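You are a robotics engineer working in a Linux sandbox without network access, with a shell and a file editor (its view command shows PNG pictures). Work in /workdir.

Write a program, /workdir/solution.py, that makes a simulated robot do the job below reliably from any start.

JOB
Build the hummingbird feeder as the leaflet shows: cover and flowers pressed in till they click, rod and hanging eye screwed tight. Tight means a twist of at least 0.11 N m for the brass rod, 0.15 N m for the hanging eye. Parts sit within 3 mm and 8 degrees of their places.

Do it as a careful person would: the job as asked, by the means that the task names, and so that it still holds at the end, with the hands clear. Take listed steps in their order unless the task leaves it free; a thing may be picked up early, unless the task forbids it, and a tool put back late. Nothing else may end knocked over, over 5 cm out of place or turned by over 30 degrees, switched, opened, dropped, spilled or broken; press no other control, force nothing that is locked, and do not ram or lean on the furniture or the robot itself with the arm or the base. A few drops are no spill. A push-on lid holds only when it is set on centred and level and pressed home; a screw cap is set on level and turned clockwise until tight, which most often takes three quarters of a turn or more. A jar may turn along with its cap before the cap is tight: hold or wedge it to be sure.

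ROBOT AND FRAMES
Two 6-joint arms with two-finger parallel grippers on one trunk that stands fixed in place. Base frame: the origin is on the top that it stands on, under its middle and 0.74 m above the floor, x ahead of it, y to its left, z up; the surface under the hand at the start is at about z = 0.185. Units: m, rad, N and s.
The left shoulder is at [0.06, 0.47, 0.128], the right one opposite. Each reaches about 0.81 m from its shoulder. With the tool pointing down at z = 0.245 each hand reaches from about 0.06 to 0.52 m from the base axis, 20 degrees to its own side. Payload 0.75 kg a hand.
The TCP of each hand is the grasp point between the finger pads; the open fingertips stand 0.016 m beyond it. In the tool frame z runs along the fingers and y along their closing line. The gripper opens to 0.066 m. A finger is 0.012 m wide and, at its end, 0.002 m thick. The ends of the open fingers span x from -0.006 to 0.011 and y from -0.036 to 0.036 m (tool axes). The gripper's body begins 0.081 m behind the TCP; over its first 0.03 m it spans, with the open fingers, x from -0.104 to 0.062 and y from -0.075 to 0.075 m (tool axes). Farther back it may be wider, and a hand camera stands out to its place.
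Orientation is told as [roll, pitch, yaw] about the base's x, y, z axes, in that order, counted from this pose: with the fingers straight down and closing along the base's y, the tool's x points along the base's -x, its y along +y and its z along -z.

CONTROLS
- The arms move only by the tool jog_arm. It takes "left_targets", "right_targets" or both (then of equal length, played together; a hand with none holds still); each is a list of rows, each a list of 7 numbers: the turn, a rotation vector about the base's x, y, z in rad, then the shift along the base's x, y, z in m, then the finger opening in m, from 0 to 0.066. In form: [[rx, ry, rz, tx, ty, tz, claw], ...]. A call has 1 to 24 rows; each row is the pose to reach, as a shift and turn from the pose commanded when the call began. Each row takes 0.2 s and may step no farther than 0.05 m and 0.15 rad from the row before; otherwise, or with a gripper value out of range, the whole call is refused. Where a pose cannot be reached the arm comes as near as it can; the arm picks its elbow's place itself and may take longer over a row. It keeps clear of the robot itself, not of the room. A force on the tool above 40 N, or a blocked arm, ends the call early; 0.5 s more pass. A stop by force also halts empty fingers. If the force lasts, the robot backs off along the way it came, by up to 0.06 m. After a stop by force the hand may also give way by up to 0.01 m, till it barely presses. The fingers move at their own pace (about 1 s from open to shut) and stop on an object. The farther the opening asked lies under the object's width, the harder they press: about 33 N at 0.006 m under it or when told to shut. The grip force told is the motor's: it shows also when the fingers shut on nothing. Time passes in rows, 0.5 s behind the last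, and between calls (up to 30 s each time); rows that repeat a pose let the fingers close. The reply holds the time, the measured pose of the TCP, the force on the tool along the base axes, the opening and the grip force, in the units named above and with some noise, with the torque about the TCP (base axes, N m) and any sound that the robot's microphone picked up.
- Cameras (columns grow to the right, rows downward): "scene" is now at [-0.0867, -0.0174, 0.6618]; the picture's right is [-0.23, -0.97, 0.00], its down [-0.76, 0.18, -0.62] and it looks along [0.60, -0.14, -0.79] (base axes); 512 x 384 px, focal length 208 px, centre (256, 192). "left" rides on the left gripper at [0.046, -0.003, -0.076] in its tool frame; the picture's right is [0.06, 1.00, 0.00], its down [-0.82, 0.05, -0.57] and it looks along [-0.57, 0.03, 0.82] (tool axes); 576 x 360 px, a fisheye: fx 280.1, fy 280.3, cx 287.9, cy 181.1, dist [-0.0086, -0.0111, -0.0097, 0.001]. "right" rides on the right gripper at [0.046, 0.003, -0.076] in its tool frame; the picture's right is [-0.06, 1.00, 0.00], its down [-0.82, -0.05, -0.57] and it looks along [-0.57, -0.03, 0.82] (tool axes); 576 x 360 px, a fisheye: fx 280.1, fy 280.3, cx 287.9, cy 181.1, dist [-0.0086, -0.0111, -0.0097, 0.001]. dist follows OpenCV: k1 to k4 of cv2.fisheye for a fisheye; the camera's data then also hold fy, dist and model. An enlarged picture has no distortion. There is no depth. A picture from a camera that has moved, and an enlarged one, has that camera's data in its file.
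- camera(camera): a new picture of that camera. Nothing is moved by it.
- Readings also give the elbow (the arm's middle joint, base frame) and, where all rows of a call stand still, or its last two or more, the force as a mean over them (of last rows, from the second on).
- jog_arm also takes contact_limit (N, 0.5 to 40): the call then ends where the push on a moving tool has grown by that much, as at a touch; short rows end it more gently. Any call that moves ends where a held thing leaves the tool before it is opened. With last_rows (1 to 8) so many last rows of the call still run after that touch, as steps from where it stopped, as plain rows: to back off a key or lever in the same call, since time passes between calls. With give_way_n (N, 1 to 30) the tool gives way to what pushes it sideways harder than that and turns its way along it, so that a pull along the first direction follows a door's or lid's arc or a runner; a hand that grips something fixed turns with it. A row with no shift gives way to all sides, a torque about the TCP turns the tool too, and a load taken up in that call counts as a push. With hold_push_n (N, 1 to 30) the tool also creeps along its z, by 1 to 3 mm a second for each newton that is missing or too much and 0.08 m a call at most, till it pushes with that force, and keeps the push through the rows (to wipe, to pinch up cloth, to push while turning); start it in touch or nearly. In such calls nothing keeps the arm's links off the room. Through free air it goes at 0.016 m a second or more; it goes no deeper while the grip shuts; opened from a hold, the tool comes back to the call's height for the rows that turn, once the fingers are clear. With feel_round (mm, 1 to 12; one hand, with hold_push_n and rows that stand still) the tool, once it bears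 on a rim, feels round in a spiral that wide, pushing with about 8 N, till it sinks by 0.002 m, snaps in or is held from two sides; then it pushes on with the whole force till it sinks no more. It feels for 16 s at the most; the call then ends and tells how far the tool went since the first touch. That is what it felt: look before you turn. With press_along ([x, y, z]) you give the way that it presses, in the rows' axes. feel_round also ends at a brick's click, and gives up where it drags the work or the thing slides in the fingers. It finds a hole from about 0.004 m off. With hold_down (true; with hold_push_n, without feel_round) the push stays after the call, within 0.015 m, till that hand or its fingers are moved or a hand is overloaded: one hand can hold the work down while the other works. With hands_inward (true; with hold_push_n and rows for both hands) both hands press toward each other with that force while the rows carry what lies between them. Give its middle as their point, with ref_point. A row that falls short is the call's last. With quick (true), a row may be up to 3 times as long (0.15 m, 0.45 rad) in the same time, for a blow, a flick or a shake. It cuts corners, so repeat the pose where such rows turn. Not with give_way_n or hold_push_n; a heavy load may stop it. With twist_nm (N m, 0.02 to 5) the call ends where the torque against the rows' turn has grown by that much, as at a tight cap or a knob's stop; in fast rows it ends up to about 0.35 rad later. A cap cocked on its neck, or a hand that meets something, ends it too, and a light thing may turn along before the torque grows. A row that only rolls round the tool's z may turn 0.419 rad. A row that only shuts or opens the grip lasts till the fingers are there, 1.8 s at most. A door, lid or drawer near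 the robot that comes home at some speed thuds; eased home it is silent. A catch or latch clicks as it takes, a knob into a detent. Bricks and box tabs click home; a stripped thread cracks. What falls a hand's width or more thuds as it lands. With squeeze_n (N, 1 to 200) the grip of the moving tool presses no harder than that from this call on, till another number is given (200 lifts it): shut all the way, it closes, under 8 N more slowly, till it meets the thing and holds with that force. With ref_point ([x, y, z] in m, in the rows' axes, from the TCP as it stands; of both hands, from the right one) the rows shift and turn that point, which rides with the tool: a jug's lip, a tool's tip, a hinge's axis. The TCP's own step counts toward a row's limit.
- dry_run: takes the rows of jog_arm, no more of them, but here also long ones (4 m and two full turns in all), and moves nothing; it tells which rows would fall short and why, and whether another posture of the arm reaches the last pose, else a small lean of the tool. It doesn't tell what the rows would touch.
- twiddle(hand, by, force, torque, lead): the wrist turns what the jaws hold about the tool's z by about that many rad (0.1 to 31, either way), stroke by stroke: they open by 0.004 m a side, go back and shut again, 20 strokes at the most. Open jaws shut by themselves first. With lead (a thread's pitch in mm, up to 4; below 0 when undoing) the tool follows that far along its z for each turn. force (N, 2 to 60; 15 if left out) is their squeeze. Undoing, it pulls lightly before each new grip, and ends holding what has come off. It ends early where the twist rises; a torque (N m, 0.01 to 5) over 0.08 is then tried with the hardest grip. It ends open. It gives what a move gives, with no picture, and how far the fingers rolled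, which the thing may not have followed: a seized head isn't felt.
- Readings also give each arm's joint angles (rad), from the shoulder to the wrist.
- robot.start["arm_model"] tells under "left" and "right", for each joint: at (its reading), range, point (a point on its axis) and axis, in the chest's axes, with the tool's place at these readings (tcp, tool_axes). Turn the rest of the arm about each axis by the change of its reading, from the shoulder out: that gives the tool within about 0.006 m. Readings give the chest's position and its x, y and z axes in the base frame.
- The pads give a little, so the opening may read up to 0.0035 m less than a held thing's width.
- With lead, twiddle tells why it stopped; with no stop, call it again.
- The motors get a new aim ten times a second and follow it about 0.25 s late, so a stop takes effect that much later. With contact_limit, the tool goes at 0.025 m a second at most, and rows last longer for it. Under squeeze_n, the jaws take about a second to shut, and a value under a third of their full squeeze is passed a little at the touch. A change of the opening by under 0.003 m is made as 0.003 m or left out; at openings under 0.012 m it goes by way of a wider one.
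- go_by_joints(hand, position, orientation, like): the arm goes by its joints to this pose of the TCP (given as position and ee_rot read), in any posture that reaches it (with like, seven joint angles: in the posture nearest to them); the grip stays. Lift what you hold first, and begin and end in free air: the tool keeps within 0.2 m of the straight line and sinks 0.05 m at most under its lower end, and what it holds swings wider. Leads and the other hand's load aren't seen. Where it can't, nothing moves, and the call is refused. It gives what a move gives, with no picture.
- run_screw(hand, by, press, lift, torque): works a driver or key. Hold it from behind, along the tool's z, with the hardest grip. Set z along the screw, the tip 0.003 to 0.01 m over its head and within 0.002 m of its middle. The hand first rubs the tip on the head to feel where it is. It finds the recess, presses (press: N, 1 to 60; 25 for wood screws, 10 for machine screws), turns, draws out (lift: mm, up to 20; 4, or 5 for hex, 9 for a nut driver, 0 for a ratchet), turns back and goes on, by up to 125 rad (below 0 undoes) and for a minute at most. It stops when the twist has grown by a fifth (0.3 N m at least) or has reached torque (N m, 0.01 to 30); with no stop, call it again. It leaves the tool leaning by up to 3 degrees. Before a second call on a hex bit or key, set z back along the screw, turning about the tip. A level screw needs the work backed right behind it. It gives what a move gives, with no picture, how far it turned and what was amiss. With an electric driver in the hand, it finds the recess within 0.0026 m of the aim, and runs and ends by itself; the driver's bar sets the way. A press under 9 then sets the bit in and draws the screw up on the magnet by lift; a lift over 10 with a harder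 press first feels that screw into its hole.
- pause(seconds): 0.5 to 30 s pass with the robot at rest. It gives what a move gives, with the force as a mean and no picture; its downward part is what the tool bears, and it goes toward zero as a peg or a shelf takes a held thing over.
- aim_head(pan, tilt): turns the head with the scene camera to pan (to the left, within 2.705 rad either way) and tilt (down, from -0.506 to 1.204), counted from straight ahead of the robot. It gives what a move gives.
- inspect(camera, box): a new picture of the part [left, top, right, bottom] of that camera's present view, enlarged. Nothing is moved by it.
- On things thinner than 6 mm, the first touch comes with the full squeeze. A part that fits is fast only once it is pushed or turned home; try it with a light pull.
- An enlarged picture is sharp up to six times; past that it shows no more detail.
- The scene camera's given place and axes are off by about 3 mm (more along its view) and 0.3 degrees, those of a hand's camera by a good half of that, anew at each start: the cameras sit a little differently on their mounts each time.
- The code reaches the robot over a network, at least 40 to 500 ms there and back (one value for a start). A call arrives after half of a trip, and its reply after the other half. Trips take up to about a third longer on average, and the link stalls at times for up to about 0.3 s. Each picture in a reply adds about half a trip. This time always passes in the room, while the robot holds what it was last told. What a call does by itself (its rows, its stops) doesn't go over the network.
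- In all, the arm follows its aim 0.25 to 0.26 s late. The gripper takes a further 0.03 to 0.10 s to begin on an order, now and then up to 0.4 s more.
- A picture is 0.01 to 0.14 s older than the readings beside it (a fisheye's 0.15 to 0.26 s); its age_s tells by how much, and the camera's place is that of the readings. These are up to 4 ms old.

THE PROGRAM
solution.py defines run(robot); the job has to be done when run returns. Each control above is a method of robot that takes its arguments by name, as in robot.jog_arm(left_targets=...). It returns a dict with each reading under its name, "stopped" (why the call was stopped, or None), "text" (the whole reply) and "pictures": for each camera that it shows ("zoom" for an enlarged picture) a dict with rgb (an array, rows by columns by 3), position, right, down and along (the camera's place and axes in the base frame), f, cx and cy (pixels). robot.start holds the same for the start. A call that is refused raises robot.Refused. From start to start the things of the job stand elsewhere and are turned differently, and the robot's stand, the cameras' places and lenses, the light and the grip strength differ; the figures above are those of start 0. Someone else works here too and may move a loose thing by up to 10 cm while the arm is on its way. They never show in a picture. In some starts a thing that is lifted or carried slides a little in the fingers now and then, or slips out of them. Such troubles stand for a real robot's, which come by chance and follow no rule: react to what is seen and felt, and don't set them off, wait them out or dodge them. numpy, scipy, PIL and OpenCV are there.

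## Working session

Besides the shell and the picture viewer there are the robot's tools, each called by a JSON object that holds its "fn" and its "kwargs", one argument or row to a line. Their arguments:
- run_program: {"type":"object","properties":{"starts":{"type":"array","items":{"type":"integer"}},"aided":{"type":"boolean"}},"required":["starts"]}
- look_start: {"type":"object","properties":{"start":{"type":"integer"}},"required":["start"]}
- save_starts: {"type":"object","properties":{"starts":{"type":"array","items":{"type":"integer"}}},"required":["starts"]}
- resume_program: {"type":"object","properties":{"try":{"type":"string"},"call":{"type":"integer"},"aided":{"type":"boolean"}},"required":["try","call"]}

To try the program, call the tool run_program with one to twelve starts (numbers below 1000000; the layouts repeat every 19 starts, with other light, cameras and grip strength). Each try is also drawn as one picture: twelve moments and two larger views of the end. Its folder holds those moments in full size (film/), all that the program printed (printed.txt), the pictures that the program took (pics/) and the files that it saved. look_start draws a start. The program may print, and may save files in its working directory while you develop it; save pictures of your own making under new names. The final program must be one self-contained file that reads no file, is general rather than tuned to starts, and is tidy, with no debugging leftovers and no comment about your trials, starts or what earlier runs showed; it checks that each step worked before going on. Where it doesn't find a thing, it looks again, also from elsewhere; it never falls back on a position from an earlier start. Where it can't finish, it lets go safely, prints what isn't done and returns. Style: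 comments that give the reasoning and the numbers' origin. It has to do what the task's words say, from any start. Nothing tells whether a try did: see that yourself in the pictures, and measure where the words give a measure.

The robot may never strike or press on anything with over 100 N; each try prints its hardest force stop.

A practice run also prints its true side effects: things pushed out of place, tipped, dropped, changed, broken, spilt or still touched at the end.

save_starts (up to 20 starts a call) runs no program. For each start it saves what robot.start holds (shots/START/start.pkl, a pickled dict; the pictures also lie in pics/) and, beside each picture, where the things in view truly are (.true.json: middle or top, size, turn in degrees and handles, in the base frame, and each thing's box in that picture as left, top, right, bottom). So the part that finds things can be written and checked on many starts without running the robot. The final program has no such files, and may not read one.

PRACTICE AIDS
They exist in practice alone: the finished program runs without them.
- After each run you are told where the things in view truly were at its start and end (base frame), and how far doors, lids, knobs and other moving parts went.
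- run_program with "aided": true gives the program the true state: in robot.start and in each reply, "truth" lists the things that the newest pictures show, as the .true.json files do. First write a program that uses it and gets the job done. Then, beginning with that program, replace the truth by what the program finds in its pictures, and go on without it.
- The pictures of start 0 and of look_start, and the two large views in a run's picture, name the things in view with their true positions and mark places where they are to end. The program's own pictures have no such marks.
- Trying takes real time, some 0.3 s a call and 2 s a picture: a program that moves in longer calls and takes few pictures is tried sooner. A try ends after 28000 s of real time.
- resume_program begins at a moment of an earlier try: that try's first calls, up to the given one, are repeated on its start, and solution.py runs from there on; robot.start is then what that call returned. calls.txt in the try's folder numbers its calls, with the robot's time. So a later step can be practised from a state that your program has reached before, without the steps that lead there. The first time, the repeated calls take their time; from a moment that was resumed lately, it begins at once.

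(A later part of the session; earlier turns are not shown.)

View /workdir/tmp/a.png

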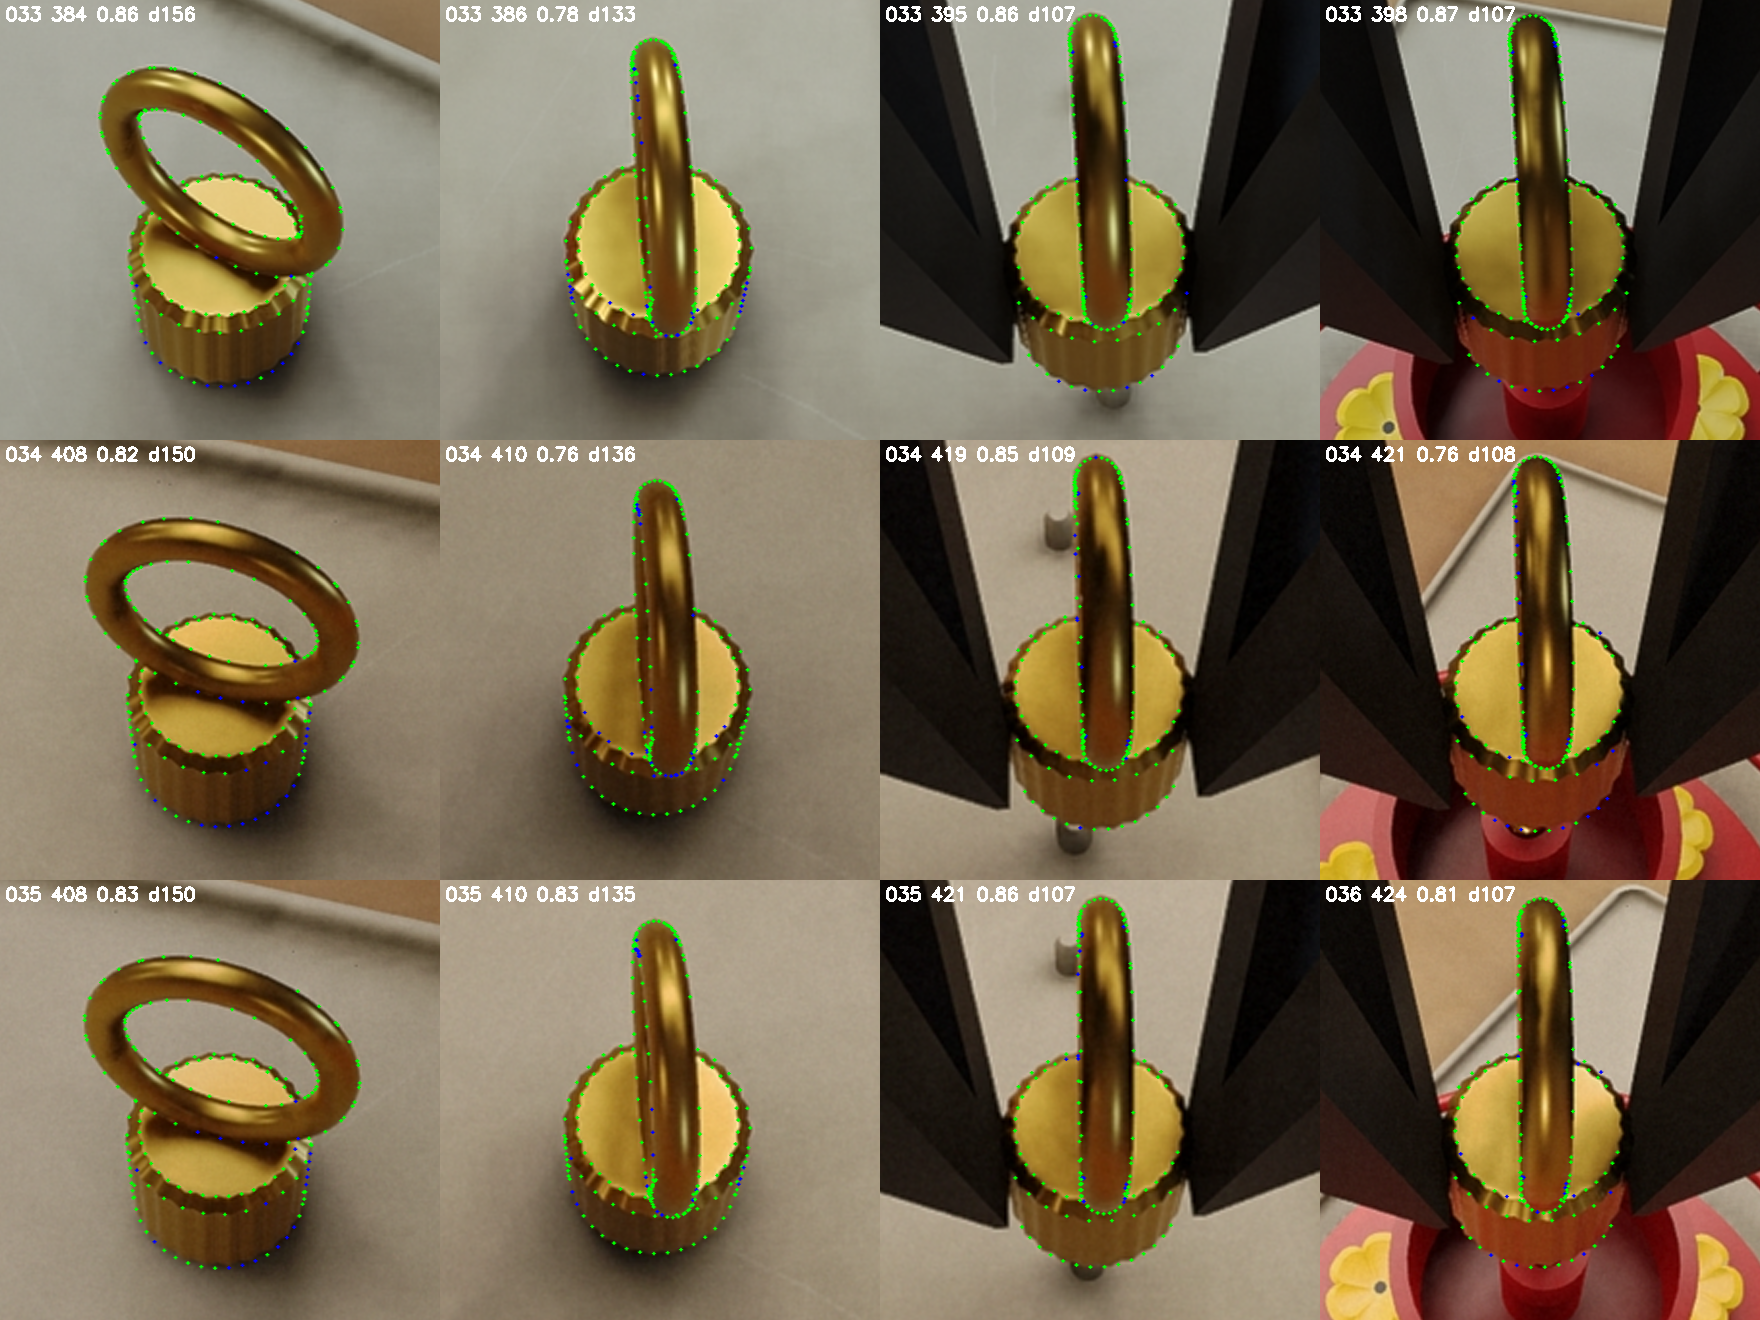

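```bash
cd /workdir && grep -h "by right" runs/03[0-3]*/printed.txt | grep -v "^Try" | cut -c1-110 | head -70
```

```text
 [209] measure cover by right m0.85 s0.91 at [395.6 -91.   27.6] moved [-9.4 -2.2 -2.9] [ 0.1 -0.2  1.1]
 [211] measure cover by right m0.83 s0.73 at [395.6 -91.8  28. ] moved [ 0.1 -0.7  0.5] [-0.  -0.1 -0. ]
 [218] measure cover by right m0.81 s0.32 at [393.3 -94.   52.8] moved [-0.2  0.1  0.3] [-0.  -0.1 -0.1]
 [220] measure cover by right m0.79 s0.32 at [ 420.7 -328.2   60.8] moved [ 0. -0. -0.] [ 0.1 -0.   0. ]
 [225] measure cover by right m0.83 s0.56 at [ 418.3 -326.8   33.3] moved [-0.4 -0.1 -0.1] [0.1 0.1 0.5]
 [227] measure brass rod by right m0.90 s1.00 at [ 588.2 -336.     2.8] moved [5.  2.3 0.2] [ 0.1  0.3 -0. ]
 [229] measure brass rod by right m0.82 s1.00 at [ 586.3 -336.1    3.1] moved [-1.9 -0.1  0.4] [ 0.1  0.3 -0. 
 [239] measure brass rod by right m0.79 s0.73 at [ 585.6 -336.    31.5] moved [ 0.4  0.3 -0.2] [ 0.   0.2 -0. 
 [242] measure brass rod by right m0.79 s0.66 at [ 418.2 -327.2   88.7] moved [-0. -0.  0.] [ 0. -0.  0.]
 [242] measure cover by right m0.80 s0.39 at [ 417.9 -327.    32.6] moved [-0.4 -0.2 -0.8] [ 0.1  0.1 -0. ]
 [249] measure cover by right m0.73 s0.74 at [ 418.  -328.3   32.8] moved [ 0.1 -1.3  0.2] [-0.  -0.2  0. ]
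 [266] measure cover by right m0.71 s0.79 at [ 418.3 -329.2   32.7] moved [ 0.3 -0.9 -0.1] [-0.  -0.1  0.3]
 [279] measure cover by right m0.70 s0.79 at [ 415.9 -331.9   32.7] moved [-2.4 -2.7 -0. ] [-0.  -0.1  0. ]
 [294] measure cover by right m0.70 s0.79 at [ 416.  -334.6   32.8] moved [ 0.1 -2.7  0.2] [-0.  -0.1 -0.3]
 [308] measure cover by right m0.70 s0.76 at [ 414.2 -336.5   33. ] moved [-1.8 -1.9  0.1] [-0.  -0.1 -0. ]
 [324] measure cover by right m0.69 s0.75 at [ 414.6 -339.3   32.6] moved [ 0.4 -2.7 -0.3] [-0.  -0.1  0.3]
 [337] measure cover by right m0.70 s0.73 at [ 412.2 -341.6   32.6] moved [-2.4 -2.3 -0.1] [-0.1 -0.1 -0.3]
 [353] measure cover by right m0.70 s0.74 at [ 411.8 -343.    33. ] moved [-0.4 -1.5  0.4] [-0.  -0.1  0.1]
 [368] measure cover by right m0.69 s0.73 at [ 409.3 -345.1   32.8] moved [-2.5 -2.1 -0.2] [ 0.  -0.1 -0.2]
 [385] measure moat cup by right m0.95 s1.00 at [ 580.1 -265.1    3.3] moved [-1.5  1.7  3.7] [0.1 0.1 0. ]
 [387] measure moat cup by right m0.96 s1.00 at [ 581.1 -264.9    4. ] moved [1.1 0.3 0.7] [ 0.1 -0.   0. ]
 [398] measure moat cup by right m0.93 s0.93 at [ 581.7 -263.4   30.9] moved [-1.9  0.1  0.6] [-0.2  0.3 -0. ]
 [402] measure moat cup by right m0.96 s0.92 at [ 409.3 -345.5  183. ] moved [-0. -0.  0.] [-0.   0.1  0. ]
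 [402] measure cover by right m0.83 s0.60 at [ 409.5 -346.5   33.2] moved [ 0.1 -1.4  0.4] [ 0.   0.1 -1.7]
 [249] measure cover by right m0.70 s0.75 at [ 418.2 -328.4   33. ] moved [ 0.2 -1.4  0.4] [-0.  -0.1  0. ]
 [262] measure cover by right m0.70 s0.81 at [ 418.1 -330.    33. ] moved [-0.1 -1.6  0. ] [-0.1 -0.2  0.2]
 [277] measure cover by right m0.71 s0.70 at [ 418.6 -328.8   33. ] moved [ 0.5  1.2 -0.1] [-0.1 -0.1  0. ]
 [292] measure cover by right m0.70 s0.77 at [ 418.4 -328.6   32.9] moved [-0.2  0.2 -0.1] [-0.  -0.1 -0.7]
 [308] measure cover by right m0.70 s0.77 at [ 415.7 -329.9   33. ] moved [-2.7 -1.3  0.1] [-0.  -0.2  0. ]
 [321] measure cover by right m0.68 s0.82 at [ 414.9 -333.8   32.8] moved [-0.9 -3.9 -0.2] [ 0.  -0.1 -0.1]
 [337] measure cover by right m0.64 s0.77 at [ 413.2 -336.5   32.9] moved [-1.7 -2.7  0.1] [ 0.  -0.1 -0.2]
 [351] measure cover by right m0.68 s0.74 at [ 415. -336.   33.] moved [1.8 0.5 0.2] [-0.1 -0.1 -0.2]
 [367] measure moat cup by right m0.88 s1.00 at [ 581.  -264.7    3.1] moved [-0.6  2.1  3.5] [ 0.   0.1 -0. ]
 [369] measure moat cup by right m0.97 s1.00 at [ 582.2 -264.5    4.3] moved [1.2 0.2 1.2] [0. 0. 0.]
 [377] measure moat cup by right m0.90 s0.93 at [ 580.9 -265.    28.7] moved [-0.8 -0.6 -0. ] [-0.1 -0.1  0. ]
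 [380] measure moat cup by right m0.93 s0.93 at [ 414.9 -337.4  180.9] moved [-0.1  0.   0. ] [ 0.1  0.1 -0. ]
 [380] measure cover by right m0.81 s0.56 at [ 413.6 -335.9   32.3] moved [-1.4  0.1 -0.7] [-0.   0.3 -1.2]
 [390] measure moat cup by right m0.96 s0.97 at [ 413.6 -335.8  133.5] moved [-0.2 -0.3  0.1] [0.  0.2 0. ]
 [390] measure cover by right m0.80 s0.52 at [ 413.8 -335.7   33.3] moved [0.2 0.2 1. ] [ 0.2 -0.1 -0. ]
 [392] measure hanging eye by right m0.86 s1.00 at [ 586.  -397.3    4.5] moved [3.2 0.7 1.5] [-0.2  0.4  1. ]
 [394] measure hanging eye by right m0.74 s1.00 at [ 585.6 -396.6    4. ] moved [-0.4  0.8 -0.5] [0.8 0.1 0.2]
 [405] measure hanging eye by right m0.80 s0.82 at [ 586.4 -395.3   35.2] moved [ 0.6 -0.7  0.4] [1.2 0.1 0. ]
 [408] measure hanging eye by right m0.64 s0.82 at [ 413.1 -336.7  184.9] moved [-0.1 -0.2  0.2] [-0.3  0.4 -0
 [408] measure cover by right m0.88 s0.81 at [ 414.3 -336.1   33. ] moved [ 0.4 -0.3 -0.3] [ 0.1 -0.1 -0.3]
 [414] measure cover by right m0.88 s0.78 at [ 413.4 -335.5   33.4] moved [-0.9  0.5  0.3] [-0.  -0.   0.2]
 [426] measure cover by right m0.81 s0.84 at [ 409.4 -338.8   33.4] moved [-4.  -3.3  0. ] [-0.2 -0.2  2.3]
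 [439] measure cover by right m0.79 s0.86 at [ 400.7 -340.2   33.1] moved [-8.7 -1.4 -0.3] [-0.  -0.1  0.5]
 [453] measure cover by right m0.22 s0.86 at [ 390.2 -343.    32.5] moved [-10.5  -2.8  -0.6] [0.6 1.1 0.1]
 [249] measure cover by right m0.72 s0.74 at [ 418.3 -328.5   32.9] moved [ 0.3 -1.5  0.3] [-0.1 -0.2 -0. ]
 [265] measure cover by right m0.72 s0.79 at [ 417.7 -329.2   33.1] moved [-0.5 -0.8  0.2] [-0.  -0.1  0.1]
 [277] measure cover by right m0.70 s0.76 at [ 418.5 -328.4   32.9] moved [ 0.8  0.8 -0.2] [ 0.  -0.1  0.1]
 [289] measure cover by right m0.70 s0.82 at [ 416.5 -330.8   32.8] moved [-2.  -2.4 -0.1] [-0.  -0.1 -0.6]
 [302] measure cover by right m0.70 s0.80 at [ 416.6 -333.5   33.1] moved [ 0.  -2.6  0.4] [-0.  -0.1  0.1]
 [316] measure cover by right m0.71 s0.74 at [ 414.5 -333.3   33.1] moved [-2.1  0.1 -0. ] [-0.1 -0.2 -0.2]
 [329] measure cover by right m0.68 s0.76 at [ 414.6 -332.8   32.8] moved [ 0.1  0.5 -0.3] [-0.  -0.1 -0.1]
 [342] measure cover by right m0.67 s0.77 at [ 413.7 -334.    32.8] moved [-0.9 -1.2 -0. ] [-0.  -0.1 -0.7]
 [357] measure moat cup by right m0.87 s1.00 at [ 580.7 -264.7    4. ] moved [-0.9  2.1  4.4] [0.  0.1 0. ]
 [359] measure moat cup by right m0.96 s1.00 at [ 581.7 -264.2    3.1] moved [ 1.   0.5 -1. ] [0.1 0.1 0. ]
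 [367] measure moat cup by right m0.90 s0.93 at [ 580.8 -264.9   34.5] moved [-0.8  0.2  1.6] [ 0. -0. -0.]
 [370] measure moat cup by right m0.91 s0.93 at [ 413.6 -335.2  184.4] moved [-0.  -0.   0.1] [0. 0. 0.]
 [370] measure cover by right m0.81 s0.61 at [ 413.7 -334.2   32.7] moved [-0.  -0.2 -0.1] [ 0.   0.1 -0.5]
 [382] measure moat cup by right m0.95 s0.97 at [ 414.3 -333.6  133.4] moved [-0.1 -0.2 -1.5] [-0.   0.1  0. ]
 [382] measure cover by right m0.84 s0.52 at [ 413.8 -334.    33.2] moved [0.1 0.2 0.5] [0.1 0.2 0. ]
 [384] measure hanging eye by right m0.84 s1.00 at [ 585.4 -397.5    4.5] moved [2.6 0.5 1.5] [-0.3  0.3  1. ]
 [386] measure hanging eye by right m0.73 s1.00 at [ 585.5 -397.6    4.6] moved [ 0.  -0.   0.1] [ 0.6 -0.   0
 [397] measure hanging eye by right m0.84 s0.82 at [ 583.4 -397.8   34.2] moved [ 0.1  0.7 -0.2] [ 1.3  0.2 -0
 [400] measure hanging eye by right m0.57 s0.80 at [ 412.  -334.6  184.5] moved [-0.5 -1.3  0.3] [-2.2  1.5 -1
 [384] measure hanging eye by right m0.81 s1.00 at [ 585.5 -397.3    4.6] moved [2.7 0.7 1.6] [0.  0.3 1. ]
 [386] measure hanging eye by right m0.74 s1.00 at [ 586.5 -397.7    4. ] moved [ 1.  -0.4 -0.6] [ 0.5 -0.1 -0
 [395] measure hanging eye by right m0.85 s0.82 at [ 584.  -396.7   32.3] moved [0.3 0.3 0.3] [1.2 0.2 0. ]
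```

```bash
cd /workdir && ls && wc -l src/*.py
```

```text
build.py
d1.py
d2.py
d3.py
d4.py
d5.py
dev.py
e1.py
e2.py
e3.py
e4.py
e5.py
e6.py
f1.py
f2.py
f3.py
f4.py
fit0.py
g1.py
g2.py
g3.py
kin0.py
lg.py
lib0.py
pics
runs
sh.py
shots
solution.py
src
start0
tmp
   92 src/a_core.py
  369 src/b_vision.py
  270 src/c_arm.py
  356 src/d_bench.py
  102 src/debug.py
  397 src/e_job.py
   33 src/full.py
   33 src/t1.py
   41 src/t2.py
   17 src/t3.py
   29 src/t4.py
   21 src/t5.py
   24 src/t6.py
   21 src/t7.py
   16 src/t8.py
   13 src/t_noise.py
   21 src/t_servo.py
   17 src/t_survey.py
 1872 total
```

```bash
cd /workdir && cat src/a_core.py && cat src/c_arm.py
```

```text
import itertools

import cv2
import numpy as np
from scipy.spatial import ConvexHull
from scipy.spatial.transform import Rotation

# ----------------------------------------------------------------------------------------------
# Poses: 4 x 4 matrices in the base frame. Lengths are millimetres; only the calls use metres.
# ----------------------------------------------------------------------------------------------

UP = np.array([0.0, 0.0, 1.0])
FINGERS_DOWN = np.diag([-1.0, 1.0, -1.0])
DEG = np.pi / 180


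class Trouble(Exception):
    """A step did not work as it should. lost is a part that has to be sought again."""

    def __init__(self, text, lost=None):
        super().__init__(text)
        self.lost = lost


def norm(v):
    return float(np.linalg.norm(v))


def unit(v):
    return v / (np.linalg.norm(v, axis=-1, keepdims=True) + 1e-12)


def turn(vector):
    return Rotation.from_rotvec(vector).as_matrix()


def turn_between(a, b):
    """The least rotation vector that takes the unit vector a to b."""
    return unit(np.cross(a, b)) * np.arccos(np.clip(a @ b, -1, 1))


def pose(place=(0, 0, 0), axes=np.eye(3)):
    result = np.eye(4)
    result[:3, :3], result[:3, 3] = axes, place
    return result


def inverse(a):
    return pose(-a[:3, :3].T @ a[:3, 3], a[:3, :3].T)


def carry(a, points):
    return np.asarray(points, float) @ a[:3, :3].T + a[:3, 3]


def shifted(a, by):
    return pose(a[:3, 3] + by, a[:3, :3])


def turned(a, vector, about):
    return pose(about + turn(vector) @ (a[:3, 3] - about), turn(vector) @ a[:3, :3])


def difference(a, b):
    """The shift and the rotation vector that lead from pose a to pose b."""
    return b[:3, 3] - a[:3, 3], Rotation.from_matrix(b[:3, :3] @ a[:3, :3].T).as_rotvec()


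def between(a, b, share):
    shift, vector = difference(a, b)
    return pose(a[:3, 3] + share * shift, turn(share * vector) @ a[:3, :3])


def lean_of(a):
    """The angle between a part's axis and the vertical."""
    return float(np.arccos(np.clip(a[2, 2], -1, 1)))


def upright(a):
    """The same place and heading, with the axis set vertical."""
    return turned(a, turn_between(a[:3, 2], UP), a[:3, 3])


def tool_axes(heading, tilt):
    """The tool with its fingers tilted from straight down toward the heading, camera behind."""
    return Rotation.from_euler("ZY", [heading, -tilt]).as_matrix() @ FINGERS_DOWN


def camera_pose(data):
    return pose(1000 * np.asarray(data["position"], float),
                Rotation.from_matrix(np.array([data["right"], data["down"], data["along"]]).T).as_matrix())


# ----------------------------------------------------------------------------------------------
# The arms. Joints here: waist, upper arm's elevation, elbow's bend, forearm roll, wrist pitch,
# wrist roll.
# ----------------------------------------------------------------------------------------------

OPEN = 66.0
WRIST_TO_TOOL = np.array([[0.0, 0, 1], [0, 1, 0], [-1, 0, 0]])
# A joint rests SAG short of its command under the arm's weight, and friction lets it stop up to
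# SLACK to either side of that (rad): the middle and half the gap of where it stops coming from
# above and from below. The shoulder's hold for the wrist 500 mm out.
SAG = np.array([0.0, 25.0, -5.5, 0.0, 0.0, 0.0]) * 1e-3
SLACK = np.array([2.5, 21.0, 8.0, 1.5, 2.8, 3.0]) * 1e-3
# N m a radian, from the torque readings while the tool is pressed on the table.
STIFFNESS = np.array([150.0, 300, 450, 63, 200, 30])
# The ranges of arm_model in these joints. The elbow stays bent and the wrist unstraightened,
# as the arm loses a freedom there.
LOWEST = np.array([-3.0, 0.17, 0.2, -2.9, 0.15, -3.0])
HIGHEST = np.array([3.0, 3.1, 2.85, 2.9, 2.17, 3.0])
# Kept free in plans, for the joints' offsets (up to 6 degrees) and for later corrections.
SPARE = np.array([0.1, 0.08, 0.28, 0.2, 0.12, 0.15])


class Arm:
    """One arm. Poses given to it and told by it are true ones, as far as it is calibrated."""

    def __init__(self, robot, side):
        self.robot, self.side = robot, side
        start = robot.start
        model = start["arm_model"][side]
        points = 1000 * np.array(model["point"] + [model["tcp"]])
        self.shoulder = points[1] + 1000 * np.array(start["chest position"])
        self.links = [norm(points[b] - points[a]) for a, b in ((1, 3), (3, 5), (5, 7))]
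        self.offset, self.bias = np.zeros(6), np.zeros(6)
        self.opening, self.in_step = OPEN, False
        self.held, self.grip, self.source, self.clicked = None, None, None, False
        self.take(start)
        self.command = self.joints
        self.mount = inverse(self.forward(self.joints)) @ camera_pose(start["pictures"][side])
        # The joints' zeros may each be some degrees off, but in such a way that the TCP is
        # only some millimetres off.
        rates = self.rates(np.array([0.0, 1.1, 1.3, 0.0, 1.3, 0.0]))[:3]
        self.certainty = np.diag(1 / (np.array([1.5, 1.5, 2, 3, 3, 3]) * DEG) ** 2) + rates.T @ rates / 4.0 ** 2

    def forward(self, joints):
        waist, upper, bend = joints[:3]
        angles = np.array([upper, upper - bend])
        out, up = self.links[:2] @ np.cos(angles), self.links[:2] @ np.sin(angles)
        axes = (Rotation.from_euler("ZY", [waist, bend - upper])
                * Rotation.from_euler("XYX", joints[3:])).as_matrix() @ WRIST_TO_TOOL
        return pose(self.shoulder + [out * np.cos(waist), out * np.sin(waist), up] + self.links[2] * axes[:, 2], axes)

    def backward(self, tool):
        first, second, hand = self.links
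        wrist = tool[:3, 3] - hand * tool[:3, 2] - self.shoulder
        waist = np.arctan2(wrist[1], wrist[0])
        bend = np.arccos(np.clip((wrist @ wrist - first ** 2 - second ** 2) / (2 * first * second), -1, 1))
        upper = (np.arctan2(wrist[2], norm(wrist[:2]))
                 + np.arctan2(second * np.sin(bend), first + second * np.cos(bend)))
        m = Rotation.from_euler("ZY", [waist, bend - upper]).as_matrix().T @ tool[:3, :3] @ WRIST_TO_TOOL.T
        return np.array([waist, upper, bend, np.arctan2(m[1, 0], -m[2, 0]),
                         np.arccos(np.clip(m[0, 0], -1, 1)), np.arctan2(m[0, 1], m[0, 2])])

    def rates(self, joints):
        """The tool's shift and turn for each radian of each joint."""
        here = self.forward(joints)
        return np.array([np.concatenate(difference(here, self.forward(joints + step)))
                         for step in 1e-6 * np.eye(6)]).T * 1e6

    def reaches(self, tool, spare=1.0):
        joints = self.backward(tool) - self.offset
        return bool(np.all(joints > LOWEST + spare * SPARE) and np.all(joints < HIGHEST - spare * SPARE))

    def strain(self, tool):
        """A cost for a stretched elbow and a rolled wrist, which make small moves inexact."""
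        joints = self.backward(tool)
        return 2 * max(0, 0.8 - joints[2]) ** 2 + 0.3 * joints[3] ** 2 + 0.08 * joints[5] ** 2

    def within_reach(self, tool):
        """The pose, drawn toward the shoulder as far as needed."""
        for _ in range(60):
            if self.backward(tool)[2] > LOWEST[2] + 0.1:
                break
            tool = shifted(tool, 5 * unit((self.shoulder - tool[:3, 3]) * (1, 1, 0)))
        return tool

    def heading_to(self, place):
        return np.arctan2(place[1] - self.shoulder[1], place[0] - self.shoulder[0])

    def distance_to(self, place):
        return norm(place[:2] - self.shoulder[:2])

    @property
    def tool(self):
        return self.forward(self.joints + self.offset)

    def command_for(self, joints, way=0):
        """The command under which joints that turn this way stop at these readings. The
        shoulder's sag and friction grow with the weight that it bears, and so with the reach."""
        reach = self.links[0] * np.cos(joints[1]) + self.links[1] * np.cos(joints[1] - joints[2])
        return joints + self.bias + (SAG + way * SLACK) * (1, max(reach, 200) / 500, 1, 1, 1, 1)

    def take(self, reply):
        """Takes over the readings of a reply."""
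        axes = Rotation.from_euler("xyz", reply[self.side + "_ee_rot"]).as_matrix() @ FINGERS_DOWN
        self.joints = self.backward(pose(1000 * np.array(reply[self.side + "_position"]), axes))
        self.width = 1000 * reply[self.side + "_gripper_width"]
        self.force = np.array(reply[self.side + "_contact_force"])
        self.torque = np.array(reply[self.side + "_ft_torque"])
        self.clicked |= "snap" in reply["text"]
        self.reply = reply

    def calibrate(self, picture, sight, height=None):
        """Learns the joints' offsets from a level part: it seems to lean as the camera does."""
        rates = self.rates(picture.joints + self.offset)
        rows, errors = list(rates[3:5]), list(turn_between(sight.pose[:3, 2], UP)[:2])
        noise = np.zeros((3, 3))
        noise[:2, :2] = 9 * sight.spread[3:5, 3:5] + np.eye(2) * (0.2 * DEG) ** 2
        noise[2, 2] = 9 * sight.spread[2, 2] + 2.0 ** 2
        if height is not None:
            lever = sight.pose[:3, 3] - picture.tool[:3, 3]
            rows.append(rates[2] + np.cross(rates[3:].T, lever)[:, 2])
            errors.append(height - sight.pose[2, 3])
        rows, errors = np.array(rows), np.array(errors)
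        noise = noise[:len(rows), :len(rows)]
        # The offsets drift a little with posture and load, so old sights fade.
        spread = np.linalg.inv(self.certainty) + np.eye(6) * (0.02 * DEG) ** 2
        if errors @ np.linalg.solve(rows @ spread @ rows.T + noise, errors) > 25:
            return
        self.certainty = np.linalg.inv(spread) + rows.T @ np.linalg.solve(noise, rows)
        self.offset = self.offset + np.linalg.solve(self.certainty, rows.T @ np.linalg.solve(noise, errors))

    def jump(self, goal):
        """Rows count from the last command, which no reading tells, and which a stop shifts. This
        move gives it outright. If it is refused, rows still do, only less exactly."""
        joints = self.backward(goal) - self.offset
        command = self.command_for(joints, np.sign(np.round(joints - self.joints, 2)))
        sent = self.forward(command)
        angles = Rotation.from_matrix(sent[:3, :3] @ FINGERS_DOWN).as_euler("xyz")
        try:
            self.take(self.robot.go_by_joints(hand=self.side, position=(sent[:3, 3] / 1000).tolist(),
                                              orientation=angles.tolist(),
                                              like=list(self.reply[self.side + "_joint angles"])))
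            self.command, self.in_step = command, True
        except self.robot.Refused:
            self.move(goal)

    def send(self, commands, rest=0, **options):
        """Plays joint commands, and then so many rows at rest. Gives why it was stopped, if it was."""
        path = [self.command]
        for a, b in zip([self.command, *commands], commands):
            # A row may step 50 mm and 0.15 rad, or 0.419 rad if it only rolls.
            most = 0.135 if any((b - a)[:5]) else 0.4
            steps = [self.rates(joints) @ (b - a) for joints in (a, b)]
            count = max(max(norm(step[:3]) / 45, norm(step[3:]) / most) for step in steps)
            path += list(np.linspace(a, b, int(count) + 2)[1:])
        path += path[-1:] * rest
        for first in range(0, len(path) - 1, 24):
            piece, rows = path[first:first + 25], []
            for joints in piece[1:]:
                shift, vector = difference(self.forward(piece[0]), self.forward(joints))
                rows.append([float(v) for v in (*vector, *shift / 1000, self.opening / 1000)])
            self.take(self.robot.jog_arm(**{self.side + "_targets": rows}, **options))
            self.command = piece[-1]
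            if self.reply["stopped"] or "hold_push_n" in options:
                self.command, self.in_step = self.joints, False
                break
        return self.reply["stopped"]

    def follow(self, route, touching=False):
        """Runs through joint readings. A joint that is to turn gets its slack added at once, so
        that all set off together. One that isn't rests in the middle of it, where it stays put."""
        ways = np.diff([self.joints, *route], axis=0)
        ways = np.sign(ways) * (abs(ways) > 2e-4)
        if self.send([self.command_for(joints, way) for joints, way in zip(route, ways)], 1):
            raise Trouble(f"the {self.side} arm was stopped: {self.reply['stopped']}")
        miss = (route[-1] - self.joints) * abs(ways[-1]) * (not touching)
        if self.in_step:
            # Each call lands some mrad off by chance, so only a share of the miss is believed.
            self.bias = self.bias + 0.2 * np.clip(miss, -0.01, 0.01)
        else:
            self.command = self.command - miss

    def line(self, start, goal, speed):
        """The joint readings, row by row, of a straight line at the speed in mm a second."""
        shift, vector = difference(start, goal)
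        count = int(np.ceil(max(norm(shift) / (0.2 * speed), norm(vector) / 0.12) - 1e-3))
        return [self.backward(between(start, goal, (i + 1) / count)) - self.offset for i in range(count)]

    def swing(self, start, goal, speed):
        """The same for a move in which all joints turn evenly."""
        count = max(len(self.line(start, goal, speed)), 1)
        return list(np.linspace(self.backward(start), self.backward(goal), count + 1)[1:] - self.offset)

    def move(self, goal, speed=120.0, touching=False):
        self.follow(self.line(self.tool, goal, speed) or [self.joints], touching)

    def steer(self, point, target):
        """The turns of shoulder, forearm and wrist that take a point of the tool to the target.
        The shoulder gives the height, the other two the place; they have the least slack."""
        step, free = np.zeros(6), [1, 3, 4]
        for _ in range(2):
            joints = self.joints + self.offset + step
            tool, rates = self.forward(joints), self.rates(joints)[:, free]
            rates = rates[:3] + np.cross(rates[3:].T, tool[:3, :3] @ point).T
            step[free] += np.linalg.lstsq(rates, target - carry(tool, point), rcond=0.02)[0]
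        return step

    def aim(self, point, target, within):
        """Trims the wrist till the shoulder alone would take the point to the target."""
        for _ in range(7):
            step = self.steer(point, target) * (0, 0, 0, 1, 1, 0)
            step *= np.linalg.norm(self.rates(self.joints)[:2] * step, axis=0) > within
            if not any(step):
                break
            self.follow([self.joints + step])

    def dip(self, by, touching=True):
        """Sinks by the shoulder alone. If that is held up, no other joint runs on sideways."""
        step = np.array([0, -by / self.rates(self.joints)[2, 1], 0, 0, 0, 0])
        self.follow([self.joints + step * share for share in np.linspace(0, 1, int(abs(by) / 5) + 2)[1:]], touching)

    def settle(self, goal, within=0.6):
        """Corrects by the readings till the TCP is at the goal."""
        for _ in range(2):
            shift, vector = difference(self.tool, goal)
            if norm(shift[:2]) > 4 or norm(vector) > 1.5 * DEG:
                self.move(goal, 40)
        for _ in range(2):
            self.aim(np.zeros(3), goal[:3, 3], within)
            if abs(self.tool[2, 3] - goal[2, 3]) > 2.5 * within:
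                self.dip(self.tool[2, 3] - goal[2, 3], touching=False)

    def feel(self):
        """Seeks a hole round the place where the held part is held up."""
        self.send([self.command], 3, hold_push_n=8, feel_round=3, press_along=[0, 0, -1])

    def bearing(self, force):
        """How far the soft joints' commands must lie ahead to bear straight down with a force."""
        return -force * self.rates(self.joints)[2] / 1000 / STIFFNESS

    def bear(self, force):
        """The reading holds the joints' friction too, which fades over some seconds of pressing."""
        for _ in range(5):
            if self.force[2] > force - 3:
                break
            self.send([self.command + self.bearing(min(force - self.force[2], 9))], 1)

    def press(self, most, step=4.0):
        """Presses harder and harder, till something clicks or the force is reached."""
        for _ in range(int(1.6 * most / step)):
            if self.clicked or self.force[2] > most or self.send([self.command + self.bearing(step)], 2):
                break

    def roll(self, to, step=0.39, sink=0.0, **options):
        """Turns the wrist alone, by steps of so many rad a row, sinking that many mm a turn."""
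        by = to - self.command[5]
        change = np.linalg.solve(self.rates(self.joints), [0, 0, -sink * by / (2 * np.pi), 0, 0, 0])
        change[5] = by
        self.send(list(self.command + np.outer(np.linspace(0, 1, int(abs(by) / step) + 2)[1:], change)), 1, **options)

    def relax(self, opening=None):
        """Takes back whatever the command lies beyond a touch. Fingers that open meanwhile neither
        slide down what they held nor lift it."""
        self.opening = min(opening or self.opening, OPEN)
        self.send(list(np.linspace(self.command, self.command_for(self.joints), 4)[1:]), 3 if opening else 1)

    def shut(self):
        self.opening = 0.0
        self.send([self.command], 2)
```

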